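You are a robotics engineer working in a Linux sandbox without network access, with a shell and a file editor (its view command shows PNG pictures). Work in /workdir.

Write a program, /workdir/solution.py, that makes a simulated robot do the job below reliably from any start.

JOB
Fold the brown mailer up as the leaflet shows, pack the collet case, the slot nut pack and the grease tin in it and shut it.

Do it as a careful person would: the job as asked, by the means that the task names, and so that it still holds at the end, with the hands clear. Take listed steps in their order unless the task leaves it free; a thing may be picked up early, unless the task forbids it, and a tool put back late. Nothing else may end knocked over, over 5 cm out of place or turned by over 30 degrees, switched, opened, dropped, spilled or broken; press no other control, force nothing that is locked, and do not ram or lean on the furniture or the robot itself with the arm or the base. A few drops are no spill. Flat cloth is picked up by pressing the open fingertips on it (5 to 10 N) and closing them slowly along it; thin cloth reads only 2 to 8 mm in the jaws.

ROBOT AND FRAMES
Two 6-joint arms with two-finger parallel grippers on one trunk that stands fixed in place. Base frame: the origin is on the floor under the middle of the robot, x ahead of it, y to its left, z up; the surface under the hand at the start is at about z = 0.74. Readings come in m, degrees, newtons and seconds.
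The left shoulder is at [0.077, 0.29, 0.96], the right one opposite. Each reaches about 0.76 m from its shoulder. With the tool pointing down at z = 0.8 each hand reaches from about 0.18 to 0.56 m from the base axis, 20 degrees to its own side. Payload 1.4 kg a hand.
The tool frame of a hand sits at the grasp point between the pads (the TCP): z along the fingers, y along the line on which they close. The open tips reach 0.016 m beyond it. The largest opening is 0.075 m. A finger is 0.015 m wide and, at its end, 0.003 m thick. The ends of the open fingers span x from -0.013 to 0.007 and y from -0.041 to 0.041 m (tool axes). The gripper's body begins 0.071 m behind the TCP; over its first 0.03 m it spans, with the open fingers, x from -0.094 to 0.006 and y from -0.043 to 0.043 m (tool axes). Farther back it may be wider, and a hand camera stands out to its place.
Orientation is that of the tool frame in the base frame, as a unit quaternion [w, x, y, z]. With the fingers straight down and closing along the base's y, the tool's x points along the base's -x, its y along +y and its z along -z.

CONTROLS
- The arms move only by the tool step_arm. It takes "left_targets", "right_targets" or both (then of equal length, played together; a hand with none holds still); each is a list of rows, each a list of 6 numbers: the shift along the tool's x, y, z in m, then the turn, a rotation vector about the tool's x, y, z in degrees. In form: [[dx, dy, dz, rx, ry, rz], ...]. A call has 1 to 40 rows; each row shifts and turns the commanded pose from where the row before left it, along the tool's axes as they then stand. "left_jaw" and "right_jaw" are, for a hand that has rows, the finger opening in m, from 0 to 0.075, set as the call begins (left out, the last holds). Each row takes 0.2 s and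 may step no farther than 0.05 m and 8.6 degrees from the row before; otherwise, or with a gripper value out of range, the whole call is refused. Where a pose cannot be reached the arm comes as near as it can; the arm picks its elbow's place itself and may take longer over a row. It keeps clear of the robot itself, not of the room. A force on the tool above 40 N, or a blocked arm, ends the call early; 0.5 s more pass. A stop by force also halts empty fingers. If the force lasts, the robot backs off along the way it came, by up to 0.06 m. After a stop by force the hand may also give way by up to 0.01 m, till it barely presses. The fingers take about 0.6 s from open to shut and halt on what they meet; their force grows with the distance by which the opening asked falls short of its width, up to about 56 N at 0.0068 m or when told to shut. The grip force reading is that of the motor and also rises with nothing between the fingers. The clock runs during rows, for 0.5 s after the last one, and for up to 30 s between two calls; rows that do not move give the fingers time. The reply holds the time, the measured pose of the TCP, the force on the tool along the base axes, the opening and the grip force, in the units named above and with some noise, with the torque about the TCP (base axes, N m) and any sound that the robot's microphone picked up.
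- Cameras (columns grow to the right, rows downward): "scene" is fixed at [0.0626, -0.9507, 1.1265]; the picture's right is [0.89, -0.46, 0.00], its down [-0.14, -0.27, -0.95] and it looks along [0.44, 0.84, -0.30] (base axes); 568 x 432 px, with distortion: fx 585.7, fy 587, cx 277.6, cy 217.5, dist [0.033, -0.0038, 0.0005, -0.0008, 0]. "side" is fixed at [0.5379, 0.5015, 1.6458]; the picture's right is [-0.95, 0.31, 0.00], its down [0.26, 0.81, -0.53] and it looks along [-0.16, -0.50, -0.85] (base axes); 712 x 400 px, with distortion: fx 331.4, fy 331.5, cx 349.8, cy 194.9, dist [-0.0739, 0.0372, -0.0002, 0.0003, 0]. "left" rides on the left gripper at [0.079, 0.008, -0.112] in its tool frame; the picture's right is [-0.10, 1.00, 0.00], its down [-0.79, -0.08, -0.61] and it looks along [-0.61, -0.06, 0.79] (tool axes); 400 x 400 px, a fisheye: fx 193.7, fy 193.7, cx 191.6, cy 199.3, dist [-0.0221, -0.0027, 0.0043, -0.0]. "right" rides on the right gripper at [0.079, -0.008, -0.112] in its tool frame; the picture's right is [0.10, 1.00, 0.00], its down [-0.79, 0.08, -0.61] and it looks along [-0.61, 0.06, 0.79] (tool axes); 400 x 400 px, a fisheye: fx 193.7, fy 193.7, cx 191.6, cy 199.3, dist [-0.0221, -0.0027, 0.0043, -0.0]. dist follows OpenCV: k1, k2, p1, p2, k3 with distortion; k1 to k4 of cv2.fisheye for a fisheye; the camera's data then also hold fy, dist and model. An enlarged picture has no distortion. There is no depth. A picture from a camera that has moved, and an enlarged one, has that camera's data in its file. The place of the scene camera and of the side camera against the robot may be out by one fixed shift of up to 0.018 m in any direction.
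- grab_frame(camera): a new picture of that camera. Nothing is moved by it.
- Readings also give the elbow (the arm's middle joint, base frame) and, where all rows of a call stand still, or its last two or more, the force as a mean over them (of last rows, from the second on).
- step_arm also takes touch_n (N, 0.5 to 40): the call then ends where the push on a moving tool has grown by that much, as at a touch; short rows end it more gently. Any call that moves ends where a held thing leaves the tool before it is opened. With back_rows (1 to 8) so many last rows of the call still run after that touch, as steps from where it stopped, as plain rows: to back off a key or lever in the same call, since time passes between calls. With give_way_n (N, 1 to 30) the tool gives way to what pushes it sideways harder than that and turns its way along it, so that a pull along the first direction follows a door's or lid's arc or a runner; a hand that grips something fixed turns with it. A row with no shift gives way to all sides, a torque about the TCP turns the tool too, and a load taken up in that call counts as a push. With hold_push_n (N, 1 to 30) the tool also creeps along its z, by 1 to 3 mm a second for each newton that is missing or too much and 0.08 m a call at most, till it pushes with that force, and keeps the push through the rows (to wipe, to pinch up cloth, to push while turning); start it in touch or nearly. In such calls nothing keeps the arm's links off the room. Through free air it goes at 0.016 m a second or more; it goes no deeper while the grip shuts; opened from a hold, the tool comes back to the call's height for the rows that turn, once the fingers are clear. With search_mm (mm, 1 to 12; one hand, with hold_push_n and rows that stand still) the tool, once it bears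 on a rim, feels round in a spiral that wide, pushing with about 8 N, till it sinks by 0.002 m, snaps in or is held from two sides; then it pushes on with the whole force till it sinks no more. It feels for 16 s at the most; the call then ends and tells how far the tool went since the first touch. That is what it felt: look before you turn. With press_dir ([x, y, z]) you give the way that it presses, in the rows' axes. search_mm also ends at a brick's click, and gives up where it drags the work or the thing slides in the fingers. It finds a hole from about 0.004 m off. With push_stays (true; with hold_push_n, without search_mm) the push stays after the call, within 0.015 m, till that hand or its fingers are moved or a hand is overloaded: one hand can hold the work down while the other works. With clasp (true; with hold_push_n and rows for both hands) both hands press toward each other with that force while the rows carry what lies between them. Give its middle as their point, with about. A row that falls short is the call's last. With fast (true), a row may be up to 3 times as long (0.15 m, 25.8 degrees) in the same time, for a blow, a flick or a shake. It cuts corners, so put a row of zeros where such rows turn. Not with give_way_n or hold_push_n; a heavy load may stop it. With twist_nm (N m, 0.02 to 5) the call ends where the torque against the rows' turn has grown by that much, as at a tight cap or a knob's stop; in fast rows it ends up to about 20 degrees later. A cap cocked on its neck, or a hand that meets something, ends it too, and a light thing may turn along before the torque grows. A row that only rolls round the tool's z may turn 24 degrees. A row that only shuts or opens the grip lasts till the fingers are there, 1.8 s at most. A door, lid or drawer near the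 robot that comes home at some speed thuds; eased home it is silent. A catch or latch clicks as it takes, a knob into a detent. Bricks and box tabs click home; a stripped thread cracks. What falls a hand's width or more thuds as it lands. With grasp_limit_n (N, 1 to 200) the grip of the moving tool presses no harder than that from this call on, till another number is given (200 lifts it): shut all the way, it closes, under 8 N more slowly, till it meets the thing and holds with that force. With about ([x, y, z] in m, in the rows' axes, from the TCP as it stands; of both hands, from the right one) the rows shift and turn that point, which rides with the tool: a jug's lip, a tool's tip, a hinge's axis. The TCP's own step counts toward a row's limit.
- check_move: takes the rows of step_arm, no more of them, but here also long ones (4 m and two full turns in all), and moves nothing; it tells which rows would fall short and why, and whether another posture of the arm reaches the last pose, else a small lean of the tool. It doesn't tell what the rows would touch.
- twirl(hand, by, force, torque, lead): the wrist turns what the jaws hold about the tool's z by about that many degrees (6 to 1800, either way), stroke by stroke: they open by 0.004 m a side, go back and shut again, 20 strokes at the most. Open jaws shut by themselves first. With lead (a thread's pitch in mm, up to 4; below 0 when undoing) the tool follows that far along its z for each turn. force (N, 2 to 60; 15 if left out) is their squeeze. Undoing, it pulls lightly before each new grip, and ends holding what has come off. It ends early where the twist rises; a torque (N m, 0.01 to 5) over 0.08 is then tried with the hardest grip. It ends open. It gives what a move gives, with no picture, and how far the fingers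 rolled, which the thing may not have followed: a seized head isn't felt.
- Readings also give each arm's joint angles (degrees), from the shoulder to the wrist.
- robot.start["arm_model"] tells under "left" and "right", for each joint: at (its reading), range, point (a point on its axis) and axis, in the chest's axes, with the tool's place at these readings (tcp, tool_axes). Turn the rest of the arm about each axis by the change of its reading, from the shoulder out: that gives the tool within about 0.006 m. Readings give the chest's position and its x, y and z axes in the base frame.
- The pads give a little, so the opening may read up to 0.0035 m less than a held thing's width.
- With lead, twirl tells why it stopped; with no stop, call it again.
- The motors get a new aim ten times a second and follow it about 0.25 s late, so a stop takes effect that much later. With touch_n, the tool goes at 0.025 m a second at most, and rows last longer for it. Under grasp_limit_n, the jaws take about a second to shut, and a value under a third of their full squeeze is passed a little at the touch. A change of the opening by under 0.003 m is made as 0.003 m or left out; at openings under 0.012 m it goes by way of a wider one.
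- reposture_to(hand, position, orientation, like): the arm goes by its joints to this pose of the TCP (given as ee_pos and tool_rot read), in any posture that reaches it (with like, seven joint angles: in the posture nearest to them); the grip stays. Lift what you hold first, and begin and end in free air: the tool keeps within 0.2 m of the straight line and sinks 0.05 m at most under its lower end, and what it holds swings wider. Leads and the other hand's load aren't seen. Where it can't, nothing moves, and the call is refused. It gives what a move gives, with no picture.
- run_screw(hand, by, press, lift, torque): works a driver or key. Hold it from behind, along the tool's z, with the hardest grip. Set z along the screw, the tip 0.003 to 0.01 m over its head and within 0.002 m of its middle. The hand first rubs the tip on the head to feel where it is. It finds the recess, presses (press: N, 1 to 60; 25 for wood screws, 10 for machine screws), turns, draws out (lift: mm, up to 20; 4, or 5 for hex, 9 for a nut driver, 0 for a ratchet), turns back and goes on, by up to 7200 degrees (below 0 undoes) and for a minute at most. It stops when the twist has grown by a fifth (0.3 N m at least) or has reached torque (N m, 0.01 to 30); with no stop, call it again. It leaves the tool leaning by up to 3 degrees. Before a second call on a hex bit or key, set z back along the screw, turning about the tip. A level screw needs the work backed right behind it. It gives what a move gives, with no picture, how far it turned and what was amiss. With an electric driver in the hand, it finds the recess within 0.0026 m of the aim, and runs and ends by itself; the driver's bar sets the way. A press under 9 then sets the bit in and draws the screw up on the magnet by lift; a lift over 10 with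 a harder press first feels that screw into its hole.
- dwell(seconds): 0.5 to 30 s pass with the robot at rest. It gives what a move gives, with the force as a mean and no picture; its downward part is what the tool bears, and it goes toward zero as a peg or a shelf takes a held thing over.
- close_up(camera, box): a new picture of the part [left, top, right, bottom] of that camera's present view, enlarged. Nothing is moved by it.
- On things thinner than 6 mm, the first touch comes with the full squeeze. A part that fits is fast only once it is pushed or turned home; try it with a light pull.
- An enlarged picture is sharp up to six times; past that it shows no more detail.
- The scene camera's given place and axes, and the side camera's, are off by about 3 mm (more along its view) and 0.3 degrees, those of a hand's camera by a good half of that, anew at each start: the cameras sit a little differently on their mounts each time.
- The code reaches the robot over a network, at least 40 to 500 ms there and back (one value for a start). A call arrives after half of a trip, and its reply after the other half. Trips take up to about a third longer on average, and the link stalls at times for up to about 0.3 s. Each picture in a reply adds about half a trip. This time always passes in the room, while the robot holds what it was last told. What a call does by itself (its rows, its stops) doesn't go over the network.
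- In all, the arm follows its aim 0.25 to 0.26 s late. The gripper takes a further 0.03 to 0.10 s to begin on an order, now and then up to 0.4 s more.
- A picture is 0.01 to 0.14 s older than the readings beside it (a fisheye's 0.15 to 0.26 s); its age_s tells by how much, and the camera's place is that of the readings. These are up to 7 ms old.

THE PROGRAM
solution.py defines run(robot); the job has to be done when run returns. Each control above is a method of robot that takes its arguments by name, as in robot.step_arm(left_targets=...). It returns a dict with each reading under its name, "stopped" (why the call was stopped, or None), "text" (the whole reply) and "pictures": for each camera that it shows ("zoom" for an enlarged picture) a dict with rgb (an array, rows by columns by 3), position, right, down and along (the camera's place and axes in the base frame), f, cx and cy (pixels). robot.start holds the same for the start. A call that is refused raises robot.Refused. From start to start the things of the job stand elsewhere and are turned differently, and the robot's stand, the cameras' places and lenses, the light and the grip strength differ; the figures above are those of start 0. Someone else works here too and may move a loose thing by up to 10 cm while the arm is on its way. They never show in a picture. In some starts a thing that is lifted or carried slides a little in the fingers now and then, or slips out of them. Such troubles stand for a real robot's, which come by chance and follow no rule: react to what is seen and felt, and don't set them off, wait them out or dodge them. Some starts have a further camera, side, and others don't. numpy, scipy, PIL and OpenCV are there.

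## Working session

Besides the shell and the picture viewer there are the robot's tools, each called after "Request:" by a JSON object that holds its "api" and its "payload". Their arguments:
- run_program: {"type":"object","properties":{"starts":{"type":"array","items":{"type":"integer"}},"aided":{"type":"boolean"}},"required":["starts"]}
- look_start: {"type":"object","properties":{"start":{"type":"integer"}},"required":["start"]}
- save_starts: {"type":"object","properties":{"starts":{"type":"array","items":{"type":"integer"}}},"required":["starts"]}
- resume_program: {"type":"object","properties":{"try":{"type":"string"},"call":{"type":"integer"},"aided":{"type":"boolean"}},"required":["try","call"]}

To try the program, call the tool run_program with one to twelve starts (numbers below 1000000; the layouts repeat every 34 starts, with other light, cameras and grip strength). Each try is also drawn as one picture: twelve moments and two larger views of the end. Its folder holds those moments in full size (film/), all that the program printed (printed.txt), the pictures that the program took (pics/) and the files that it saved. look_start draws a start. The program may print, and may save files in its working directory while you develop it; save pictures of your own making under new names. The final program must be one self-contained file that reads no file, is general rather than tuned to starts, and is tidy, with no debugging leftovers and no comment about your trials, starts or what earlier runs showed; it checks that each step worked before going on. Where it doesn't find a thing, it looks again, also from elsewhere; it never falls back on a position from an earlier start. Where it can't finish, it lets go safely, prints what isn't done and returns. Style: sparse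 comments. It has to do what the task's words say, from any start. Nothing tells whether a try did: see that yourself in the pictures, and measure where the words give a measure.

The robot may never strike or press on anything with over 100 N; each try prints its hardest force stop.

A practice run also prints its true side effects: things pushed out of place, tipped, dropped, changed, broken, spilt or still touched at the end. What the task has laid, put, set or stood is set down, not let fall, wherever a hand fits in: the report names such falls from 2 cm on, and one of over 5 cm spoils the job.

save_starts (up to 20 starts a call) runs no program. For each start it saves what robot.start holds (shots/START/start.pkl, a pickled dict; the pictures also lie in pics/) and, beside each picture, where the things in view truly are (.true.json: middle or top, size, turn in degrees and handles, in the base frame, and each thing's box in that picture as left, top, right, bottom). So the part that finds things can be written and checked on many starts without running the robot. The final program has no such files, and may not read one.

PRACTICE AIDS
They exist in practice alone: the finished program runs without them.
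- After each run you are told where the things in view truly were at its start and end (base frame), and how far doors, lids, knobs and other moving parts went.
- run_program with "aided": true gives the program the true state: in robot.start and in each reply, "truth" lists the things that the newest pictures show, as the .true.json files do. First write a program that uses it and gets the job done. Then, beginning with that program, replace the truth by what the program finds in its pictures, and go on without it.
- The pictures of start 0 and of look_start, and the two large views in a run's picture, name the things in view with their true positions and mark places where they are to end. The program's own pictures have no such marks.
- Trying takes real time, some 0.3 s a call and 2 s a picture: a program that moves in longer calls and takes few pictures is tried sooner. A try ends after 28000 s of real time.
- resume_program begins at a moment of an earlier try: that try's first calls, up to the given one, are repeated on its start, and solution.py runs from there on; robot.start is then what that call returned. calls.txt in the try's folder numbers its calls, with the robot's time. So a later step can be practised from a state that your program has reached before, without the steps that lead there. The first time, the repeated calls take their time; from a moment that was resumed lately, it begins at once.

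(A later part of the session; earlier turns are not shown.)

```bash
cd /workdir && ls && wc -l src/*.py dev/*.py
```

```text
__pycache__
dev
pics
runs
shots
solution.py
src
start0
tmp
  131 src/a_geom.py
   49 src/b_model.py
  211 src/c_robot.py
  278 src/e_steps.py
   80 dev/aid.py
   20 dev/cam.py
   18 dev/e1.py
   31 dev/e2.py
   27 dev/e3.py
   17 dev/e4.py
  112 dev/geo.py
  109 dev/lib0.py
   54 dev/model.py
   13 dev/mont.py
    7 dev/x1.py
    6 dev/x2.py
 1163 total
```

```bash
cd /workdir && cat src/a_geom.py src/b_model.py src/c_robot.py
```

```text
"""Fold the roll-end mailer, pack the three things in it and shut it.

Lengths are in mm and angles in degrees; world z is 0 on the table top.
"""
import re

import cv2
import numpy as np
from scipy.ndimage import map_coordinates
from scipy.spatial.transform import Rotation

A = np.array
TABLE = A([0, 0, 740.])
UP = A([0, 0, 1.])


class Trouble(Exception):
    """A step cannot be finished."""


# ---------------------------------------------------------------- geometry
def sin(a):
    return np.sin(np.radians(a))


def cos(a):
    return np.cos(np.radians(a))


def unit(v):
    return A(v, float) / np.linalg.norm(v)


def wrap(a):
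    return (a + 180) % 360 - 180


def rot(v):
    return cv2.Rodrigues(np.radians(A(v, float)))[0]


def rotvec(R):
    return np.degrees(Rotation.from_matrix(R).as_rotvec())


def Rx(a):
    return rot([a, 0, 0])


def Ry(a):
    return rot([0, a, 0])


def Rz(a):
    return rot([0, 0, a])


def aim(z, x):
    """Tool orientation with the fingers along z and the camera toward x."""
    z = unit(z)
    x = unit(x - z * np.dot(x, z))
    return np.c_[x, np.cross(z, x), z]


# ---------------------------------------------------------------- arm kinematics
LEFT, RIGHT = 1, -1
DOWN = np.diag([-1., 1, -1])
FLANGE = A([[0, 0, 1.], [0, 1, 0], [-1, 0, 0]])
WRIST = A([44, 0, 166.5])
LOW = A([-148, -88, 2, -88, 2, -118.])
HIGH = A([173, 118, 175, 88, 178, 118.])
STIFFNESS = A([80, 80, 80, 10, 10, 10.]) * 1000 * np.pi / 180


def forward(side, q):
    """Tool place and orientation, and a point and the axis of each joint."""
    p = A([60, 300 * side, 220.])
    points, axes = [p], [-side * UP]
    R = Rz(-side * q[0])
    for link, bend in (((20, 0, 0), q[1]), ((0, 0, 264), q[2] - 90), ((245, 0, 60), q[3])):
        p = p + R @ link
        points.append(p)
        axes.append(R[:, 1])
        R = R @ Ry(bend)
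    p = p + R[:, 0] * 74
    axes.append(side * R[:, 2])
    R = R @ Rz(side * (q[4] - 90))
    axes.append(-side * R[:, 0])
    R = R @ Rx(-side * q[5]) @ FLANGE
    return p + R @ WRIST, R, A(points + [p, p]), A(axes)


def inverse(side, p, R):
    """Joint angles for a tool pose; out of reach, the third is below its range."""
    w = p - R @ WRIST - [60, 300 * side, 220]
    turn = np.degrees(np.arctan2(w[1], w[0]))
    M = Rz(-turn) @ R @ FLANGE.T
    pitch = np.arctan2(-M[2, 0], M[0, 0])
    r, z = np.hypot(w[0], w[1]) - 20 - 74 * np.cos(pitch), w[2] + 74 * np.sin(pitch)
    upper, lower = 264, np.hypot(245, 60)
    c = (r * r + z * z - upper ** 2 - lower ** 2) / (2 * upper * lower)
    elbow = np.arccos(np.clip(c, -1, 1))
    q2 = np.arctan2(r, z) - np.arctan2(lower * np.sin(elbow), upper + lower * np.cos(elbow))
    q3 = elbow + np.arctan2(60, 245)
    q = np.degrees([0, q2, q3, pitch - q2 - q3 + np.pi / 2, np.pi / 2 + side * np.arcsin(np.clip(M[1, 0], -1, 1)),
                    -side * np.arctan2(-M[1, 2], M[1, 1])])
    q[0] = -side * turn
    if c > 1:
        q[2] = -100 * (c - 1)
    return q


def leeway(side, p, R):
    """Degrees left to the nearest joint limit or to the stretched arm."""
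    q = inverse(side, p, R)
    return min((q - LOW).min(), (HIGH - q).min(), q[2] - 24)


def lean(toward, tilt, camera):
    """Fingers down, the wrist tilted toward one compass angle and the camera turned toward another."""
    return rot(tilt * A([-sin(toward), cos(toward), 0])) @ Rz(camera + 180) @ DOWN


def askew(outward, tilt, camera, dip):
    """Jaws along a compass direction and tilted that way, then dipped toward the camera."""
    return rot(dip * A([-sin(camera), cos(camera), 0])) @ lean(outward, tilt, camera)


def fingertip(R, way, jaw):
    """Lower corner of the pad of that finger which lies toward `way`."""
    return A([6, np.sign(R[:, 1] @ way) * jaw / 2, 16])


# ---------------------------------------------------------------- the mailer
# Its frame: u along the length, v toward the lid, z up. L is the end with u < 0.
def _mirror(outline):
    return [(-u, v) for u, v in outline[::-1]]


def _both(outline):
    return outline + _mirror(outline)


def _panels():
    ear = [(90, 57), (136.5, 57), (140, 60.5), (140, 88.5), (115.5, 102.6), (90, 105)]
    wing = [(82, 108.5), (95, 111), (104, 118), (114, 131), (125.8, 154), (125.8, 189), (82, 204.5)]
    panels = {
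        'base': (None, (0, 0), (0, 1), _both([(93.2, -54), (93.2, 54)])),
        'front': ('base', (0, -54), (0, -1), _both([(90, -106.6), (90, -54)])),
        'back': ('base', (0, 54), (0, 1), _both([(90, 54), (90, 107.1)])),
        'lid': ('back', (0, 107.1), (0, 1), _both([(82, 107.1), (82, 211.7)])),
        'tuck': ('lid', (0, 211.7), (0, 1), _both([(77.3, 211.7), (77.3, 240), (74, 248), (68, 254.5), (56, 257.3)]))}
    for end, s in (('L', -1), ('R', 1)):
        for name, parent, crease, outline in (
                ('front ear', 'front', 90, [(u, -v) for u, v in ear[::-1]]),
                ('back ear', 'back', 90, ear),
                ('wing', 'lid', 82, wing),
                ('outer', 'base', 93.2, [(93.2, -55.3), (146.3, -55.3), (146.3, 55.3), (93.2, 55.3)]),
                ('top', 'outer' + end, 146.3, [(146.3, -52), (153.1, -51.6), (153.1, 51.6), (146.3, 52)]),
                ('inner', 'top' + end, 153.1, [(153.1, -51.6), (204.2, -48.3), (204.2, 48.3), (153.1, 51.6)])):
            panels[name + end] = parent, (crease * s, 0), (s, 0), outline if s > 0 else _mirror(outline)
    return panels


# name: parent, point on the crease, way from the crease to the free edge, outline
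PANELS = _panels()
NAMES = list(PANELS)
CREASES = NAMES[1:]
HALF = 1.5


def panel_frames(angles):
    """Rotation and shift that take each panel's flat (u, v, 0) into the mailer's frame."""
    frames = {'base': (np.eye(3), UP * HALF)}
    for name in CREASES:
        parent, (u, v), (du, dv), _ = PANELS[name]
        R, t = frames[parent]
        turn, p = rot(A([dv, -du, 0]) * angles.get(name, 0.)), A([u, v, 0.])
        frames[name] = R @ turn, t + R @ (p - turn @ p)
    return frames


# ---------------------------------------------------------------- the arms
BACKLASH = A([.16, .04, 0, .03, .08, .03])
SAG = A([0, .04, .085, .34, .3, 0]) * 9.8e-3
BENCH = A([380, 0, 0.])
TIP = A([0, 0, 16.])
NO_FORCE = np.zeros(3)


def true_pose(side, q, way, fix):
    """Where the tool is at joint readings q; fix holds joint, base and wrist offsets."""
    p, R, points, axes = forward(side, q)
    weight = np.zeros(6)
    for centre, kg, last in (((points[1] + points[2]) / 2, 1.5, 2), ((points[2] + points[3]) / 2, 1., 3),
                             (points[4], .8, 4), (p - R @ [30, 0, 90], .6, 6)):
        lever = centre - points[:last]
        weight[:last] += kg * (axes[:last, 1] * lever[:, 0] - axes[:last, 0] * lever[:, 1])
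    p, R = forward(side, q + fix[:6] + SAG * weight - BACKLASH * way)[:2]
    tilt = rot(fix[9:12])
    return BENCH + tilt @ (p + R @ fix[12:15] - BENCH) + fix[6:9], tilt @ R @ rot(fix[15:])


class Arm:
    """One arm: its calibration, its joint friction and the pose last commanded."""

    def __init__(self, name, side, reading):
        self.name, self.side = name, side
        self.fix = np.zeros(18)
        self.tips = np.zeros(3)
        self.lag = {1: A([.22, .55, .55, .3, .55, .43]), -1: A([.22, 1.05, .3, .65, .38, .5])}
        self.way = np.zeros(6)
        self.q = None
        self.read(reading)
        self.jaw, self.adrift = self.width, False
        self.reset()

    def read(self, reading):
        w, x, y, z = reading[self.name + '_tool_rot']
        self.shown = A(reading[self.name + '_ee_pos']) * 1000 - TABLE, Rotation.from_quat([x, y, z, w]).as_matrix()
        self.q = inverse(self.side, *self.shown)
        self.width = reading[self.name + '_width'] * 1000
        self.force = A(reading.get(self.name + '_mean force', reading[self.name + '_wrist_force']))

    def reset(self):
        self.sent, self.goal, self.trim = self.shown, self.q, np.zeros(6)
        self.push = NO_FORCE

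    def pose(self, q=None):
        p, R = true_pose(self.side, self.q if q is None else q, self.way, self.fix)
        return p + R @ self.tips, R

    def point(self, at=TIP):
        p, R = self.pose()
        return p + R @ at

    def solve(self, p, R):
        """Joint readings at which the tool truly has this pose."""
        pa, Ra = p, R
        for _ in range(3):
            q = inverse(self.side, pa, Ra)
            pt, Rt = self.pose(q)
            pa, Ra = pa + p - pt, R @ Rt.T @ Ra
        return inverse(self.side, pa, Ra)

    def row(self, q, at=TIP, push=NO_FORCE):
        """Command that brings the joints to q against their friction, while the tool point pushes."""
        step = q - self.goal
        turned = (abs(step) > .06) & (np.sign(step) != self.way)
        self.way = np.where(turned, np.sign(step), self.way)
        self.trim = np.where(turned, 0, self.trim)
        self.goal, self.push = q, push
        p, R, points, axes = forward(self.side, q)
        load = np.cross(axes, p + R @ at - points) @ push / STIFFNESS
        lead = np.where(self.way > 0, self.lag[1], self.lag[-1]) * self.way
        return forward(self.side, np.clip(q + load + lead + self.trim, LOW - 1, HIGH + 1))[:2]


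class Pose:
    """The tool point `at` (tool axes) at `place` with orientation R, pushing with `push` newtons."""

    def __init__(self, place, R, at=TIP, push=NO_FORCE):
        self.place, self.R, self.at, self.push = A(place, float), R, A(at, float), A(push, float)

    def tool(self):
        return self.place - self.R @ self.at, self.R


class Rig:
    """Both arms, moved along true world poses."""

    def __init__(self, robot):
        self.robot = robot
        self.left, self.right = Arm('left', LEFT, robot.start), Arm('right', RIGHT, robot.start)
        self.arms = self.left, self.right
        self.reading = robot.start

    def call(self, control, **arguments):
        reply = getattr(self.robot, control)(**arguments)
        if 'left_ee_pos' in reply:
            self.reading = reply
            for arm in self.arms:
                arm.read(reply)
        return reply

    def send(self, poses, jaws=None, **options):
        """Play lists of commanded poses, one list for each arm; False if the robot stopped short."""
        poses = {arm: list(seq) for arm, seq in poses.items()}
        count = max(map(len, poses.values()))
        rows, path = {arm: [] for arm in poses}, {arm: [arm.sent] for arm in poses}
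        for i in range(count):
            steps = {arm: (path[arm][-1], seq[min(i, len(seq) - 1)]) for arm, seq in poses.items()}
            n = max(1 + int(max(np.linalg.norm(p - p0) / 48, np.linalg.norm(rotvec(R0.T @ R)) / 8.3))
                    for (p0, R0), (p, R) in steps.values())
            for arm, ((p0, R0), (p, R)) in steps.items():
                turn = rotvec(R0.T @ R) / n
                for k in range(1, n + 1):
                    rows[arm].append(np.r_[path[arm][-1][1].T @ (p - p0) / n / 1000, turn].tolist())
                    path[arm].append((p0 + (p - p0) * k / n, R0 @ rot(turn * k)))
        for arm, jaw in (jaws or {}).items():
            arm.jaw = float(np.clip(jaw, 0, 75))
            options[arm.name + '_jaw'] = arm.jaw / 1000
        for first in range(0, max(map(len, rows.values())), 40):
            targets = {arm.name + '_targets': seq[first:first + 40] for arm, seq in rows.items()}
            reply = self.call('step_arm', **targets, **options)
            short = re.search(r'out of reach.*?row (\d+)', reply['text'])
            if reply['stopped'] or short:
                for arm in poses:
                    arm.reset()
                    arm.adrift = True
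                    if not reply['stopped']:
                        arm.sent = path[arm][first + int(short[1]) - 1]
                return False
        for arm in poses:
            arm.sent = path[arm][-1]
        return True

    def lines(self, paths, speed=100, jaws=None, rest=1, **options):
        """Straight lines through each arm's waypoints, in step, at `speed` mm a second."""
        rows = {arm: [] for arm in paths}
        last = {arm: (*arm.pose(arm.goal), arm.push) for arm in paths}
        for goals in zip(*paths.values()):
            legs, n = {}, 1
            for arm, goal in zip(paths, goals):
                p0, R0, push0 = last[arm]
                start, turn = p0 + R0 @ goal.at, rotvec(R0.T @ goal.R)
                legs[arm], last[arm] = (goal, start, R0, turn, push0), (*goal.tool(), goal.push)
                n = max(n, 1 + int(max(np.linalg.norm(goal.place - start) / (speed * .2),
                                       np.linalg.norm(turn) / min(6, 2 + speed / 25),
                                       np.linalg.norm(goal.push - push0) / (.8 + .25 * np.linalg.norm(push0)))))
            for arm, (goal, start, R0, turn, push0) in legs.items():
                for s in np.arange(1, n + 1) / n:
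                    R = R0 @ rot(turn * s)
                    q = arm.solve(start + (goal.place - start) * s - R @ goal.at, R)
                    if min((q - LOW).min(), (HIGH - q).min()) < -4:
                        raise Trouble(f'the {arm.name} arm cannot reach')
                    rows[arm].append(arm.row(q, goal.at, push0 + (goal.push - push0) * s))
        return self.send({arm: seq + seq[-1:] * rest for arm, seq in rows.items()}, jaws, **options)

    def move(self, arm, *waypoints, jaw=None, **options):
        return self.lines({arm: waypoints}, jaws=None if jaw is None else {arm: jaw}, **options)

    def swing(self, goals, jaws=None, rest=1):
        """Joint-wise move through free air to one pose for each arm."""
        poses = {}
        for arm, goal in goals.items():
            self.resync(arm)
            q0, (p, R) = arm.goal, goal.tool()
            q1 = arm.solve(p, R)
            n = 1 + int(max(abs(q1 - q0).max() / 7, np.linalg.norm(p - arm.pose(q0)[0]) / 35))
            rows = [arm.row(q0 + (q1 - q0) * s) for s in np.arange(1, n + 1) / n]
            poses[arm] = rows + rows[-1:] * rest
        return self.send(poses, jaws)

    def resync(self, arm):
        """After a stop the robot's command is only roughly known: set it outright, in free air."""
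        if arm.adrift:
            p, R = arm.shown
            x, y, z, w = Rotation.from_matrix(R).as_quat()
            try:
                reply = self.call('reposture_to', hand=arm.name, position=((p + TABLE + UP * 8) / 1000).tolist(),
                                  orientation=[w, x, y, z], like=np.insert(arm.q, 2, 0).tolist())
            except self.robot.Refused:
                return
            arm.reset()
            if not reply['stopped']:
                arm.sent, arm.adrift = (p + UP * 8, R), False

    def settle(self, arm, within=1.):
        """Take out what joint friction has left of the error, in free air."""
        for _ in range(3):
            goal = arm.goal
            error = goal - arm.q
            if np.linalg.norm(arm.pose(goal)[0] - arm.pose()[0]) < within or abs(error).max() > 3:
                return
            short = np.sign(error) == arm.way
            arm.trim = arm.trim + np.where(short, error, 0)
            arm.goal = np.where(short | (abs(error) < .12), goal, arm.q)
            self.send({arm: [arm.row(goal)] * 2})

    def learn_lag(self, arm):
        """After a move through free air, see how far each joint trails its command."""
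        behind = (inverse(arm.side, *arm.sent) - arm.q) * arm.way
        for way, lag in arm.lag.items():
            lag += np.where(arm.way == way, np.clip(behind - lag, -.6, .6) * .25, 0)

    def grip(self, arm, jaw, rows=4, **options):
        return self.send({arm: [arm.sent] * rows}, {arm: jaw}, **options)

    def wait(self, seconds):
        self.call('dwell', seconds=seconds)
```

```bash
cd /workdir && cat src/e_steps.py dev/aid.py dev/x1.py dev/b.sh dev/p.sh
```

```text
# ---------------------------------------------------------------- folding
# Poses are written for the left hand in the mailer's frame and mirrored for the right.
CORNER = A([6, 0, 16.])
ALONG = A([1, 0, 0.])
END = {LEFT: 'L', RIGHT: 'R'}


class Job:
    def __init__(self, robot):
        self.rig = Rig(robot)
        self.left, self.right = self.rig.arms
        self.centre, self.axes, self.angles = np.zeros(3), np.eye(3), {}

    def other(self, arm):
        return self.right if arm is self.left else self.left

    def at(self, arm, place, R, at=TIP, push=NO_FORCE):
        axes, hand = self.axes * [arm.side, 1, 1], A([1, arm.side, 1])
        return Pose(self.centre + axes @ place, axes @ R * hand, at * hand, axes @ push)

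    def local(self, arm, at=TIP):
        return (arm.point(at * A([1, arm.side, 1])) - self.centre) @ self.axes * [arm.side, 1, 1]

    def on_panel(self, arm, name, angles, place, R, at=TIP, push=NO_FORCE, upright=False):
        """A pose given in the flat frame of a panel; an upright hand does not turn with the panel."""
        turn, shift = panel_frames(angles)[name]
        return self.at(arm, turn @ place + shift, R if upright else turn @ R, at, turn @ push)

    def shift(self, arm, *steps, **options):
        """Let off any push, then move the hand on by these steps without turning it."""
        p, R = arm.pose(arm.goal)
        places = p + R @ TIP + np.cumsum([(0, 0, 0), *steps], 0) * [arm.side, 1, 1] @ self.axes.T
        return self.rig.move(arm, *(Pose(place, R) for place in places), **options)

    def hold(self, arm, u, v, R, force=14, over=45):
        """Press the card to the table with shut fingertips."""
        def pose(height, push=0):
            return self.at(arm, (u, v, height), R, CORNER, -push * UP)

        self.rig.swing({arm: pose(over)}, {arm: 0})
        self.rig.move(arm, pose(14), rest=0)
        self.rig.move(arm, pose(3), pose(3, 3), pose(3, force), speed=25)

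    def unhold(self, arm, by=45):
        self.shift(arm, UP * by, rest=0)

    def prise(self, arm, edge, length, R, angle, moment=110, press=6, jaw=75, give=12):
        """Lift a flat flap by friction, a fingertip pushing on its free edge."""
        edge, at = A([*edge, 0.]), fingertip(R, -ALONG, jaw)
        crease = edge + ALONG * length

        def flat(gap, height=0, inward=0, down=0):
            return self.at(arm, edge - ALONG * gap + UP * height, R, at, ALONG * inward - UP * down)

        def arc(a, radius=length, press=0., turn=0.):
            out, up = UP * sin(a) - ALONG * cos(a), UP * cos(a) + ALONG * sin(a)
            return self.at(arm, crease + out * radius, R, at, turn * up - press * out)

        self.rig.swing({arm: flat(12, 35)}, {arm: jaw})
        self.rig.move(arm, flat(12, 10), rest=0)
        self.rig.move(arm, flat(12), flat(11, 0, 0, 3.5), flat(0, 0, 2, 3.5), flat(0, 0, press + 1, 3), speed=25)
        self.rig.move(arm, *(arc(a, length, press, moment / length * min(1, a / give)) for a in np.arange(8, angle + 1, 8)), speed=40, rest=1)
        off = self.local(arm, at) - crease
        now = np.degrees(np.arctan2(off[2], -off[0]))
        tell(self, f'prised {now:.0f} r{np.hypot(off[0], off[2]):.0f}', arm, at)
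        self.rig.move(arm, arc(now - 3), arc(now - 10, length + 16), speed=40)
        tell(self, f'let go', arm, at)

    def fork(self, panel, angles, spot, skew, push=0, down=0, shift=(0, 0, 0)):
        """The left jaws on both faces of a flap, the fingers turned by `skew` in its plane."""
        pose = self.on_panel(self.left, panel, angles, (*spot, 0), aim((cos(skew), sin(skew), 0), A([0, -1, 0])), TIP, UP * push)
        pose.place += self.axes @ shift
        pose.push -= UP * down
        return pose

    def wing_fork(self, back, lid, wing, *how, **more):
        return self.fork('wingL', {'back': back, 'lid': lid, 'wingL': wing}, (-102, 160), *how, **more)

    def ear_fork(self, front, ear, *how, **more):
        return self.fork('front earL', {'front': front, 'front earL': ear}, (-108, -79), *how, **more)

    def pinch(self, fork):
        """Slip one finger under a prised flap and shut the other on it."""
        rig, arm = self.rig, self.left
        self.shift(arm, (-20, 0, 20))
        rig.swing({arm: fork((-40, 0, 30))}, {arm: 24})
        rig.move(arm, fork((-40, 0, 3)), speed=40)
        rig.settle(arm)
        rig.move(arm, fork((0, 0, 1)), speed=40)
        rig.grip(arm, 0)
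        tell(self, 'shut', arm)

    def raise_front(self):
        rig, L, R = self.rig, self.left, self.right
        rig.swing({L: self.at(L, (-170, -60, 150), lean(-90, 20, -90)), R: self.at(R, (-100, 20, 150), lean(180, 35, 180))})
        self.hold(R, -30, 15, lean(185, 38, 185), 16)
        self.prise(L, (-140, -75), 50, askew(180, 11, -90, 3), 31, 55, 4.5)
        self.pinch(lambda shift: self.ear_fork(0, 35, 18, shift=shift))
        rig.move(L, *(self.ear_fork(*p) for p in ((40, 34, 28), (70, 26, 44), (100, 6, 56), (120, 0, 58), (143, -3, 58, 0, 2))), speed=50)
        tell(self, 'over', L)
        rig.wait(8)
        rig.move(L, self.ear_fork(110, 0, 58), self.ear_fork(86, 0, 58), speed=50)
        rig.grip(L, 30)
        self.shift(L, (-35, 0, 55))
        self.unhold(R)
        tell(self, 'out', L)

    def raise_back(self):
        rig, L, R = self.rig, self.left, self.right
        rig.swing({L: self.at(L, (-170, 100, 150), lean(-90, 20, -90)), R: self.at(R, (-100, 100, 150), lean(225, 40, -90))})
        self.hold(R, -10, 160, lean(225, 28, -90), 13)
        self.prise(L, (-125.8, 168), 44, askew(180, 13, -90, 22), 31)
        self.pinch(lambda shift: self.wing_fork(0, 0, 33, 10, shift=shift))
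        self.unhold(R, 80)
        self.hold(R, -50, 0, lean(180, 45, 180), 14, 70)
        rig.move(L, *(self.wing_fork(*p) for p in ((25, 3, 25, 0, 2), (60, 4, 15, -15, 2), (84, 4, 5, -23, 1.5), (84, 4, 5, -23, 1, 3.5))), speed=50)
        tell(self, 'up', L)
        self.shift(R, (0, 0, 30), (-170, -20, 30), rest=0)
        tell(self, 'free', L)
        rig.move(L, *(self.wing_fork(*p) for p in ((100, 4, 0, -27, 1, 4), (115, 2, -3, -27, 0, 4), (128, 3, -5, -27, 0, 4),
                                                   (141, 4, -5, -27, 0, 5))), speed=50)
        tell(self, 'over', L)
        rig.wait(8)
        rig.move(L, *(self.wing_fork(*p) for p in ((120, 0, -5, -27, 0, 2), (100, 0, -3, -27, 0, 1), (88, -2, 0, -27))), speed=50)
        rig.grip(L, 30)
        self.shift(L, (-60, -10, 25))
        tell(self, 'out', L)

    def hold_base(self, arm):
        self.hold(arm, -24, 3, lean(188, 44, 183), 11, 85)

    def fold_ear(self, arm, wall):
        """Push an ear round to its stop with the fingertips, so that it comes to rest near square."""
        s, name = (1 if wall == 'back' else -1), wall + ' earL'

        def pose(a, push=0., beyond=0, lift=0):
            late = np.clip((a - 30) / 50, 0, 1)
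            turn, shift = panel_frames({wall: 82 + 8 * late, name: a})[name]
            if s > 0:
                R, at, radius = lean(230 - 10 * late, 50 + 5 * late, 302 + 8 * late), TIP + (1 - late) * A([7, 0, -16]), 49 - 13 * late
            else:
                R, at, radius = lean(185, 45, 190), TIP, 36
            place = turn @ (-90 - radius - beyond, s * (75 - 6 * late), -2 - 3 * late) + shift + UP * lift
            return self.at(arm, place, R, at, turn @ (.8 * push * (1 - late) * (s > 0), 0, push))

        gap = -3 if s > 0 else -20
        self.rig.swing({arm: pose(gap, 0, 30, 60)}, {arm: 0})
        self.rig.move(arm, pose(gap, 0, 30), pose(gap, 0, 8), speed=60)
        tell(self, 'behind', arm)
        for step in ((0, .5), (30, 1), (60, 1.5), (90, 1.5), (115, 1.5), (142, 1.5)):
            self.rig.move(arm, pose(*step), speed=50)
            tell(self, f'{step}', arm)
        self.rig.wait(8)
        self.rig.move(arm, pose(130), pose(100), pose(70), pose(60, 0, 40, 20), pose(60, 0, 50, 70), speed=60)
        tell(self, 'out', arm)

    def erect(self):
        """Folding the ears has leant both walls outward: nudge them upright again."""
        L, R = self.rig.arms
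        hook, poke = lean(195, 66, 195), lean(180, 25, 180)

        def stage(u, v, front, height=40):
            return (self.at(L, (u, v, 114), hook, fingertip(hook, A([0, 1, 0]), 75) * [0, 1, 1]),
                    self.at(R, (-55, front, height), poke, fingertip(poke, A([0, -1, 0]), 50) * [0, 1, 1]))

        self.rig.swing(dict(zip((L, R), stage(-165, 118, -82, 90))), {L: 75, R: 50})
        for stages in ([(-108, 118, -82), (-108, 50, -55)], [(-108, 75, -70), (-108, 100, -82), (-165, 100, -82, 90)]):
            self.rig.lines(dict(zip((L, R), zip(*(stage(*s) for s in stages)))), speed=60)
            tell(self, 'erect', L)

    def hook(self, arm, u, v):
        """A fingertip behind the lid's wing."""
        R = lean(195, 66, 195)
        return self.at(arm, (u, v, 114), R, fingertip(R, A([0, 1, 0]), 75) * [0, 1, 1])

    def leave_base(self, arm):
        self.shift(arm, (0, 0, 40), (-60, 0, 50), (-90, 0, 10), rest=0)

    def on_side(self, arm, outer, top, inner, R, jaw, push=0., reach=33, lift=0, finger=ALONG):
        """A fingertip on the outer face of a side's inner wall."""
        return self.on_panel(arm, 'innerL', {'outerL': outer, 'topL': top, 'innerL': inner}, (-153.1 - reach, -3, lift - 3),
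                             R, fingertip(R, finger, jaw) * [0, 1, 1], UP * push, True)

    def lift_side(self, arm):
        """Get one finger under a flat side and crease it up far enough for the shut fingers."""
        def scoop(outer, reach, lift=0, push=0):
            return self.on_side(arm, outer, outer / 10, outer / 10, askew(180, 52, -90, 8), 32, push, reach, lift, -ALONG)

        self.prise(arm, (-204.2, 0), 54, Rz(6) @ askew(180, 11, -90, 8), 56, 125, 7, 52, 24)
        self.shift(arm, (-20, 0, 5))
        self.rig.swing({arm: scoop(0, 72, 35)}, {arm: 32})
        self.rig.move(arm, scoop(0, 68, 14), scoop(0, 64, 4), speed=25)
        self.rig.settle(arm)
        self.rig.move(arm, scoop(0, 44, 4), scoop(3, 37), speed=30)
        tell(self, 'under', arm, scoop(0, 0).at * [1, arm.side, 1])
        if self.local(arm, scoop(0, 0).at * [1, arm.side, 1])[0] < -199:
            raise Trouble('no scoop')
        self.rig.move(arm, scoop(20, 35, 0, 1), scoop(40, 35, 0, 1), scoop(60, 35, 0, 1), scoop(40, 35), scoop(20, 37), scoop(10, 70), speed=55)

    def roll_side(self, arm, first):
        """Sweep a side up, roll its inner wall over the ears and press its tabs into the slots."""
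        def pose(outer, top, inner, tilt, dip, jaw, push=0., reach=33, inward=0):
            pose = self.on_side(arm, outer, top, inner, Ry(-tilt) @ askew(180, 0, -90, dip), jaw, push, reach)
            pose.push += self.axes @ ALONG * arm.side * inward
            return pose

        def through(*steps):
            self.rig.move(arm, *(pose(*step) for step in steps), jaw=steps[-1][5], speed=50)
            tell(self, f'{steps[-1]}', arm, pose(*steps[-1]).at * [1, arm.side, 1])

        def clamp(u, z, down=0):
            return self.at(arm, (u, -2, z), askew(180, 0, -90, 36), TIP, -down * UP)

        other = self.other(arm)
        through((8, 0, 0, 54, 9, 0, 0, 70), (8, 0, 0, 54, 9, 0), (25, 5, 5, 54, 12, 0, .5), (45, 10, 6, 48, 22, 0, 1))
        through((70, 16, 8, 33, 32, 12, 1))
        through((90, 20, 10, 20, 36, 26, 1.5))
        through((90, 38, 17, 12, 38, 44, 3, 28))
        if first:
            self.leave_base(other)
            self.rig.swing({other: self.hook(other, -165, 118)}, {other: 75})
            self.rig.move(other, self.hook(other, -108, 118), self.hook(other, -108, 52), speed=60)
            tell(self, 'hooked', other)
        through((90, 66, 17, 8, 38, 44, 3.5, 26, 1.2))
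        through((90, 82, 22, 4, 38, 44, 4, 28, 1.5), (90, 86, 42, 0, 38, 44, 3.5, 34, 1.5), (90, 88, 58, 0, 36, 44, 3, 42, 1))
        self.rig.move(arm, clamp(-80, 15), jaw=34, speed=30, rest=2)
        tell(self, 'near', arm)
        for _ in range(3):
            self.rig.move(arm, clamp(-89, 14), jaw=2, speed=30, rest=4)
            tell(self, 'shut', arm)
            if arm.width < 10.5:
                break
            self.rig.move(arm, clamp(-84, 12), jaw=24, speed=30, rest=2)
        self.rig.grip(arm, arm.width + .7)
        self.rig.move(arm, clamp(-90, 14, 6), clamp(-90, 11, 9), clamp(-90, 6, 11), speed=15, rest=2)
        tell(self, 'slid', arm)
        if first:
            self.rig.move(other, self.hook(other, -108, 80), self.hook(other, -175, 80), speed=60)
            self.rig.move(arm, clamp(-90, self.local(arm)[2], 11), jaw=3, speed=30)
        else:
            for hand in (arm, other):
                self.shift(hand, (0, 0, 0))
                self.rig.grip(hand, 40)
                self.shift(hand, (0, -25, 80))
        tell(self, 'out', arm)

    def drag(self, spots, path, dip=3, lift=0, down=.8):
        """Clasp the card between two finger pads at spots (u, v) of its edge, and slide it along a path of (x, y, yaw)."""
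        across = unit([*np.subtract(spots[1], spots[0]), 0])
        way = np.degrees(np.arctan2(across[1], across[0]))

        def hands(centre, axes, gap, height, down=0., squeeze=0., drift=(NO_FORCE, NO_FORCE)):
            poses = {}
            for arm, spot, pull in zip(self.rig.arms, spots, drift):
                R, inward = askew(way + 90 + 90 * arm.side, 7, way - 90, dip), arm.side * across
                poses[arm] = Pose(centre + axes @ (A([*spot, height]) - inward * gap), axes @ R, fingertip(R, -inward, 75),
                                  axes @ inward * squeeze + pull - down * UP)
            return poses

        def through(*stages, **options):
            return self.rig.lines({arm: [stage[arm] for stage in stages] for arm in self.rig.arms}, **options)

        here = self.centre, self.axes
        self.rig.swing(hands(*here, 9, 40), {arm: 75 for arm in self.rig.arms})
        through(hands(*here, 9, 10), rest=0)
        through(hands(*here, 9, 0), hands(*here, 9, 0, 3), speed=25)
        through(hands(*here, 0, 0, 3, 2), hands(*here, 0, 0, 2, 6), speed=25)
        stages = [hands(*here, 0, lift, down, 6)]
        for x, y, yaw in path:
            there = A([x, y, 0.]), Rz(yaw)
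            steps = [there[0] - here[0] + (there[1] - here[1]) @ [*spot, 0] for spot in spots]
            here = there
            stages.append(hands(*here, 0, lift, down, 6, [(.7 + max(down, 0)) * step / (np.linalg.norm(step) + 2) for step in steps]))
        through(*stages, speed=60, rest=2)
        self.centre, self.axes = here
        through(hands(*here, 0, 2, 0, 1), hands(*here, 10, 4), hands(*here, 14, 45), speed=50)


# ---------------------------------------------------------------- practice aids
import pickle, json, time
np.set_printoptions(precision=1, suppress=True, linewidth=200)
SHORT = {'front wall': 'front', 'back wall': 'back', 'lid': 'lid', 'tuck flap': 'tuck'}
for _w, _e in (('left', 'L'), ('right', 'R')):
    SHORT.update({f'{_w} front ear': 'front ear' + _e, f'{_w} back ear': 'back ear' + _e, f'{_w} lid wing': 'wing' + _e,
                  f'{_w} outer wall': 'outer' + _e, f'{_w} wall top': 'top' + _e, f'{_w} inner wall': 'inner' + _e})
def true_state(reading):
    th = {t['name']: t for t in reading.get('truth', [])}; m = th.get('brown mailer')
    ang = {SHORT[n[13:]]: t['now'] for n, t in th.items() if 'now' in t and n[13:] in SHORT}
    if m is None: return None, None, ang, th
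    c = A(m['centre']) * 1000 - TABLE; yaw = m['yaw']; fr = panel_frames(ang); num = 0
    for n, t in th.items():
        k = SHORT.get(n[13:])
        if k and 'pivot' in t and k[:3] in ('out', 'top') and (k[0] == 'o' or 'outer' + k[-1] in ang):
            R, s = fr[k]; l = R @ [*PANELS[k][1], 0] + s; d = A(t['pivot']) * 1000 - TABLE - c
            num += complex(d[0], d[1]) * complex(l[0], l[1]).conjugate()
    if abs(num) > 1e4: yaw = yaw + np.clip(wrap(np.degrees(np.angle(num)) - yaw), -.5, .5)
    B = Rz(yaw); loc = lambda n, k: (A(th['brown mailer ' + n][k]) * 1000 - TABLE - A([c[0], c[1], 0])) @ B
    for w, sg in (('back', 1), ('front', -1)):
        for e in ('left', 'right'):
            if w not in ang and f'brown mailer {e} {w} ear' in th:
                a = A(th[f'brown mailer {e} {w} ear']['axis']) @ B * (1 if e == 'left' else -1); ang[w] = np.degrees(np.arctan2(a[2] * sg, a[1]))
    for e in ('left', 'right'):
        if f'brown mailer {e} lid wing' in th:
            a = A(th[f'brown mailer {e} lid wing']['axis']) @ B * (1 if e == 'left' else -1); tot = np.degrees(np.arctan2(a[2], a[1]))
            if 'back' in ang and 'lid' not in ang: ang['lid'] = wrap(tot - ang['back'])
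            if 'lid' in ang and 'back' not in ang: ang['back'] = wrap(tot - ang['lid'])
    return c, yaw, dict(sorted(ang.items(), key=lambda i: NAMES.index(i[0]))), th
def tell(job, tag='', arm=None, at=TIP, last={}):
    c, yaw, ang, th = true_state(job.rig.reading); s = ''
    if arm is not None: s = f' at {job.local(arm, A(at, float)).round().astype(int)} F {(-arm.force @ job.axes * [arm.side, 1, 1]).round().astype(int)} w{arm.width:.1f}'
    print(f'[{job.rig.n}] {tag}{s} |', '' if c is None else f'{c[0]:.0f},{c[1]:.0f} y{yaw:.1f} t{th["brown mailer"]["tilt"]}',
          ' '.join(f"{k.replace('front ear', 'fe').replace('back ear', 'be')}={v:.0f}" for k, v in ang.items() if abs(v - last.get(k, 0)) > 1.2)); last.update({k: v for k, v in ang.items() if abs(v - last.get(k, 0)) > 1.2})
def see(job):
    c, yaw, ang, th = true_state(job.rig.reading)
    if c is not None: job.centre, job.axes = A([c[0], c[1], 0]), Rz(yaw)
    job.angles.update(ang)
_call = Rig.call
def _counted(self, control, **k):
    r = _call(self, control, **k); self.n += 1
    if r.get('stopped'): print(f'  [{self.n}] stopped:', r['stopped'][:110])
    odd = [l for l in r.get('text', '').split('\n') if l.strip() and not l.startswith(('t:', 'left_', 'right_', 'chest', 'left joints allow', 'right joints allow', 'truth', 'stops so far'))]
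    if odd and control not in ('close_up', 'grab_frame') and not r.get('stopped'): print(f'  [{self.n}] text:', ' / '.join(odd).replace('out of reach, approached as far as the arm can', 'short')[:200])
    snd = [l for l in r.get('text', '').split('\n') if re.search('click|sound|thud|hear', l)]
    if snd and r.get('stopped'): print(f'  [{self.n}] SOUND', snd[0][:100])
    self.bad += bool(r.get('stopped') or 'out of reach' in r.get('text', ''))
    if self.bad > 2: raise SystemExit
    return r
Rig.call = _counted; Rig.n = 0; Rig.bad = 0
def snap(job, cam='scene', P=(0, 30, 50), half=170, name=None):
    c = job.cams.get(cam) or job.rig.call('grab_frame', camera=cam)['pictures'][cam]; job.cams[cam] = c
    d = (job.centre + job.axes @ A(P, float) + TABLE) / 1000 - c['position']; z = d @ c['along']
    x = d @ c['right'] / z * c['f'] + c['cx']; y = d @ c['down'] / z * c['f'] + c['cy']; r = half / 1000 / z * c['f']; H, W = c['rgb'].shape[:2]
    im = job.rig.call('close_up', camera=cam, box=[int(max(0, x - r)), int(max(0, y - r * .75)), int(min(W, x + r)), int(min(H, y + r * .75))])['pictures']['zoom']['rgb']
    job.snaps.append(cv2.putText(cv2.resize(im, (480, 360), interpolation=cv2.INTER_AREA), f'{job.rig.n} {name or ""}', (4, 16), 0, .55, (255, 255, 0), 1))
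    S = job.snaps + [job.snaps[0] * 0] * (-len(job.snaps) % 3)
    cv2.imwrite('snaps.png', np.vstack([np.hstack(S[i:i + 3]) for i in range(0, len(S), 3)])[..., ::-1])
def save(job, tag):
    d = dict(job.__dict__); rig = d.pop('rig'); d.pop('snaps'); d.pop('left'); d.pop('right'); d['arms'] = [a.__dict__ for a in rig.arms]; d['n'] = rig.n
    pickle.dump(d, open(f'state_{tag}.pkl', 'wb')); print(f'saved {tag} at call {rig.n}')
def load(job, run, tag):
    d = pickle.load(open(f'/workdir/runs/{run}/state_{tag}.pkl', 'rb'))
    for a, s in zip(job.rig.arms, d.pop('arms')): a.__dict__.update(s)
    job.rig.n = d.pop('n'); job.__dict__.update(d)
def begin(robot, run=None, tag=None):
    job = Job(robot); job.snaps = []; job.cams = {k: v for k, v in robot.start.get('pictures', {}).items() if k in ('scene', 'side')}
    if run: load(job, run, tag)
    return job
def afresh(job, robot, n):
    job.rig.n = n
    for a in job.rig.arms: a.read(robot.start); a.reset(); a.adrift = True
def zoom(job, arm, P, half, size=720):
    c = job.rig.call('grab_frame', camera=arm.name)['pictures'][arm.name]
    d = (job.centre + job.axes @ A(P, float) + TABLE) / 1000 - c['position']; x, y, z = d @ c['right'], d @ c['down'], d @ c['along']
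    r = np.hypot(x, y); th = np.arctan2(r, z); u, v = c['cx'] + c['f'] * th * x / r, c['cy'] + c['f'] * th * y / r; h = half / 1000 / np.linalg.norm(d) * c['f']
    im = job.rig.call('close_up', camera=arm.name, box=[int(max(0, u - h)), int(max(0, v - h)), int(min(400, u + h)), int(min(400, v + h))])['pictures']['zoom']
    job.zooms = getattr(job, 'zooms', []) + [cv2.resize(im['rgb'], (size, size))]; cv2.imwrite('zooms.png', np.hstack(job.zooms)[..., ::-1]); return im
def run(robot):
    job = begin(robot, '043_start9', 'h'); rig = job.rig; L, R = rig.arms
    job.leave_base(R); see(job); job.hold_base(L); see(job)
    job.lift_side(R); job.roll_side(R, True); see(job); save(job, 'r')
    rig.swing({L: job.at(L, (-215, 0, 100), lean(195, 30, 240))})
    job.lift_side(L); job.roll_side(L, False); see(job); snap(job, 'side', (0, 0, 40), 150); snap(job, 'scene', (0, 0, 60), 170)
    save(job, 'e')
#!/bin/bash
cd /workdir; cat src/*.py dev/aid.py "$@" > solution.py; python3 -m py_compile solution.py && echo ok
#!/bin/bash
# print the latest run's log, compactly
d=$(ls -d /workdir/runs/* | tail -1); echo $d; cut -c1-${2:-190} $d/printed.txt | head -${1:-14}
```

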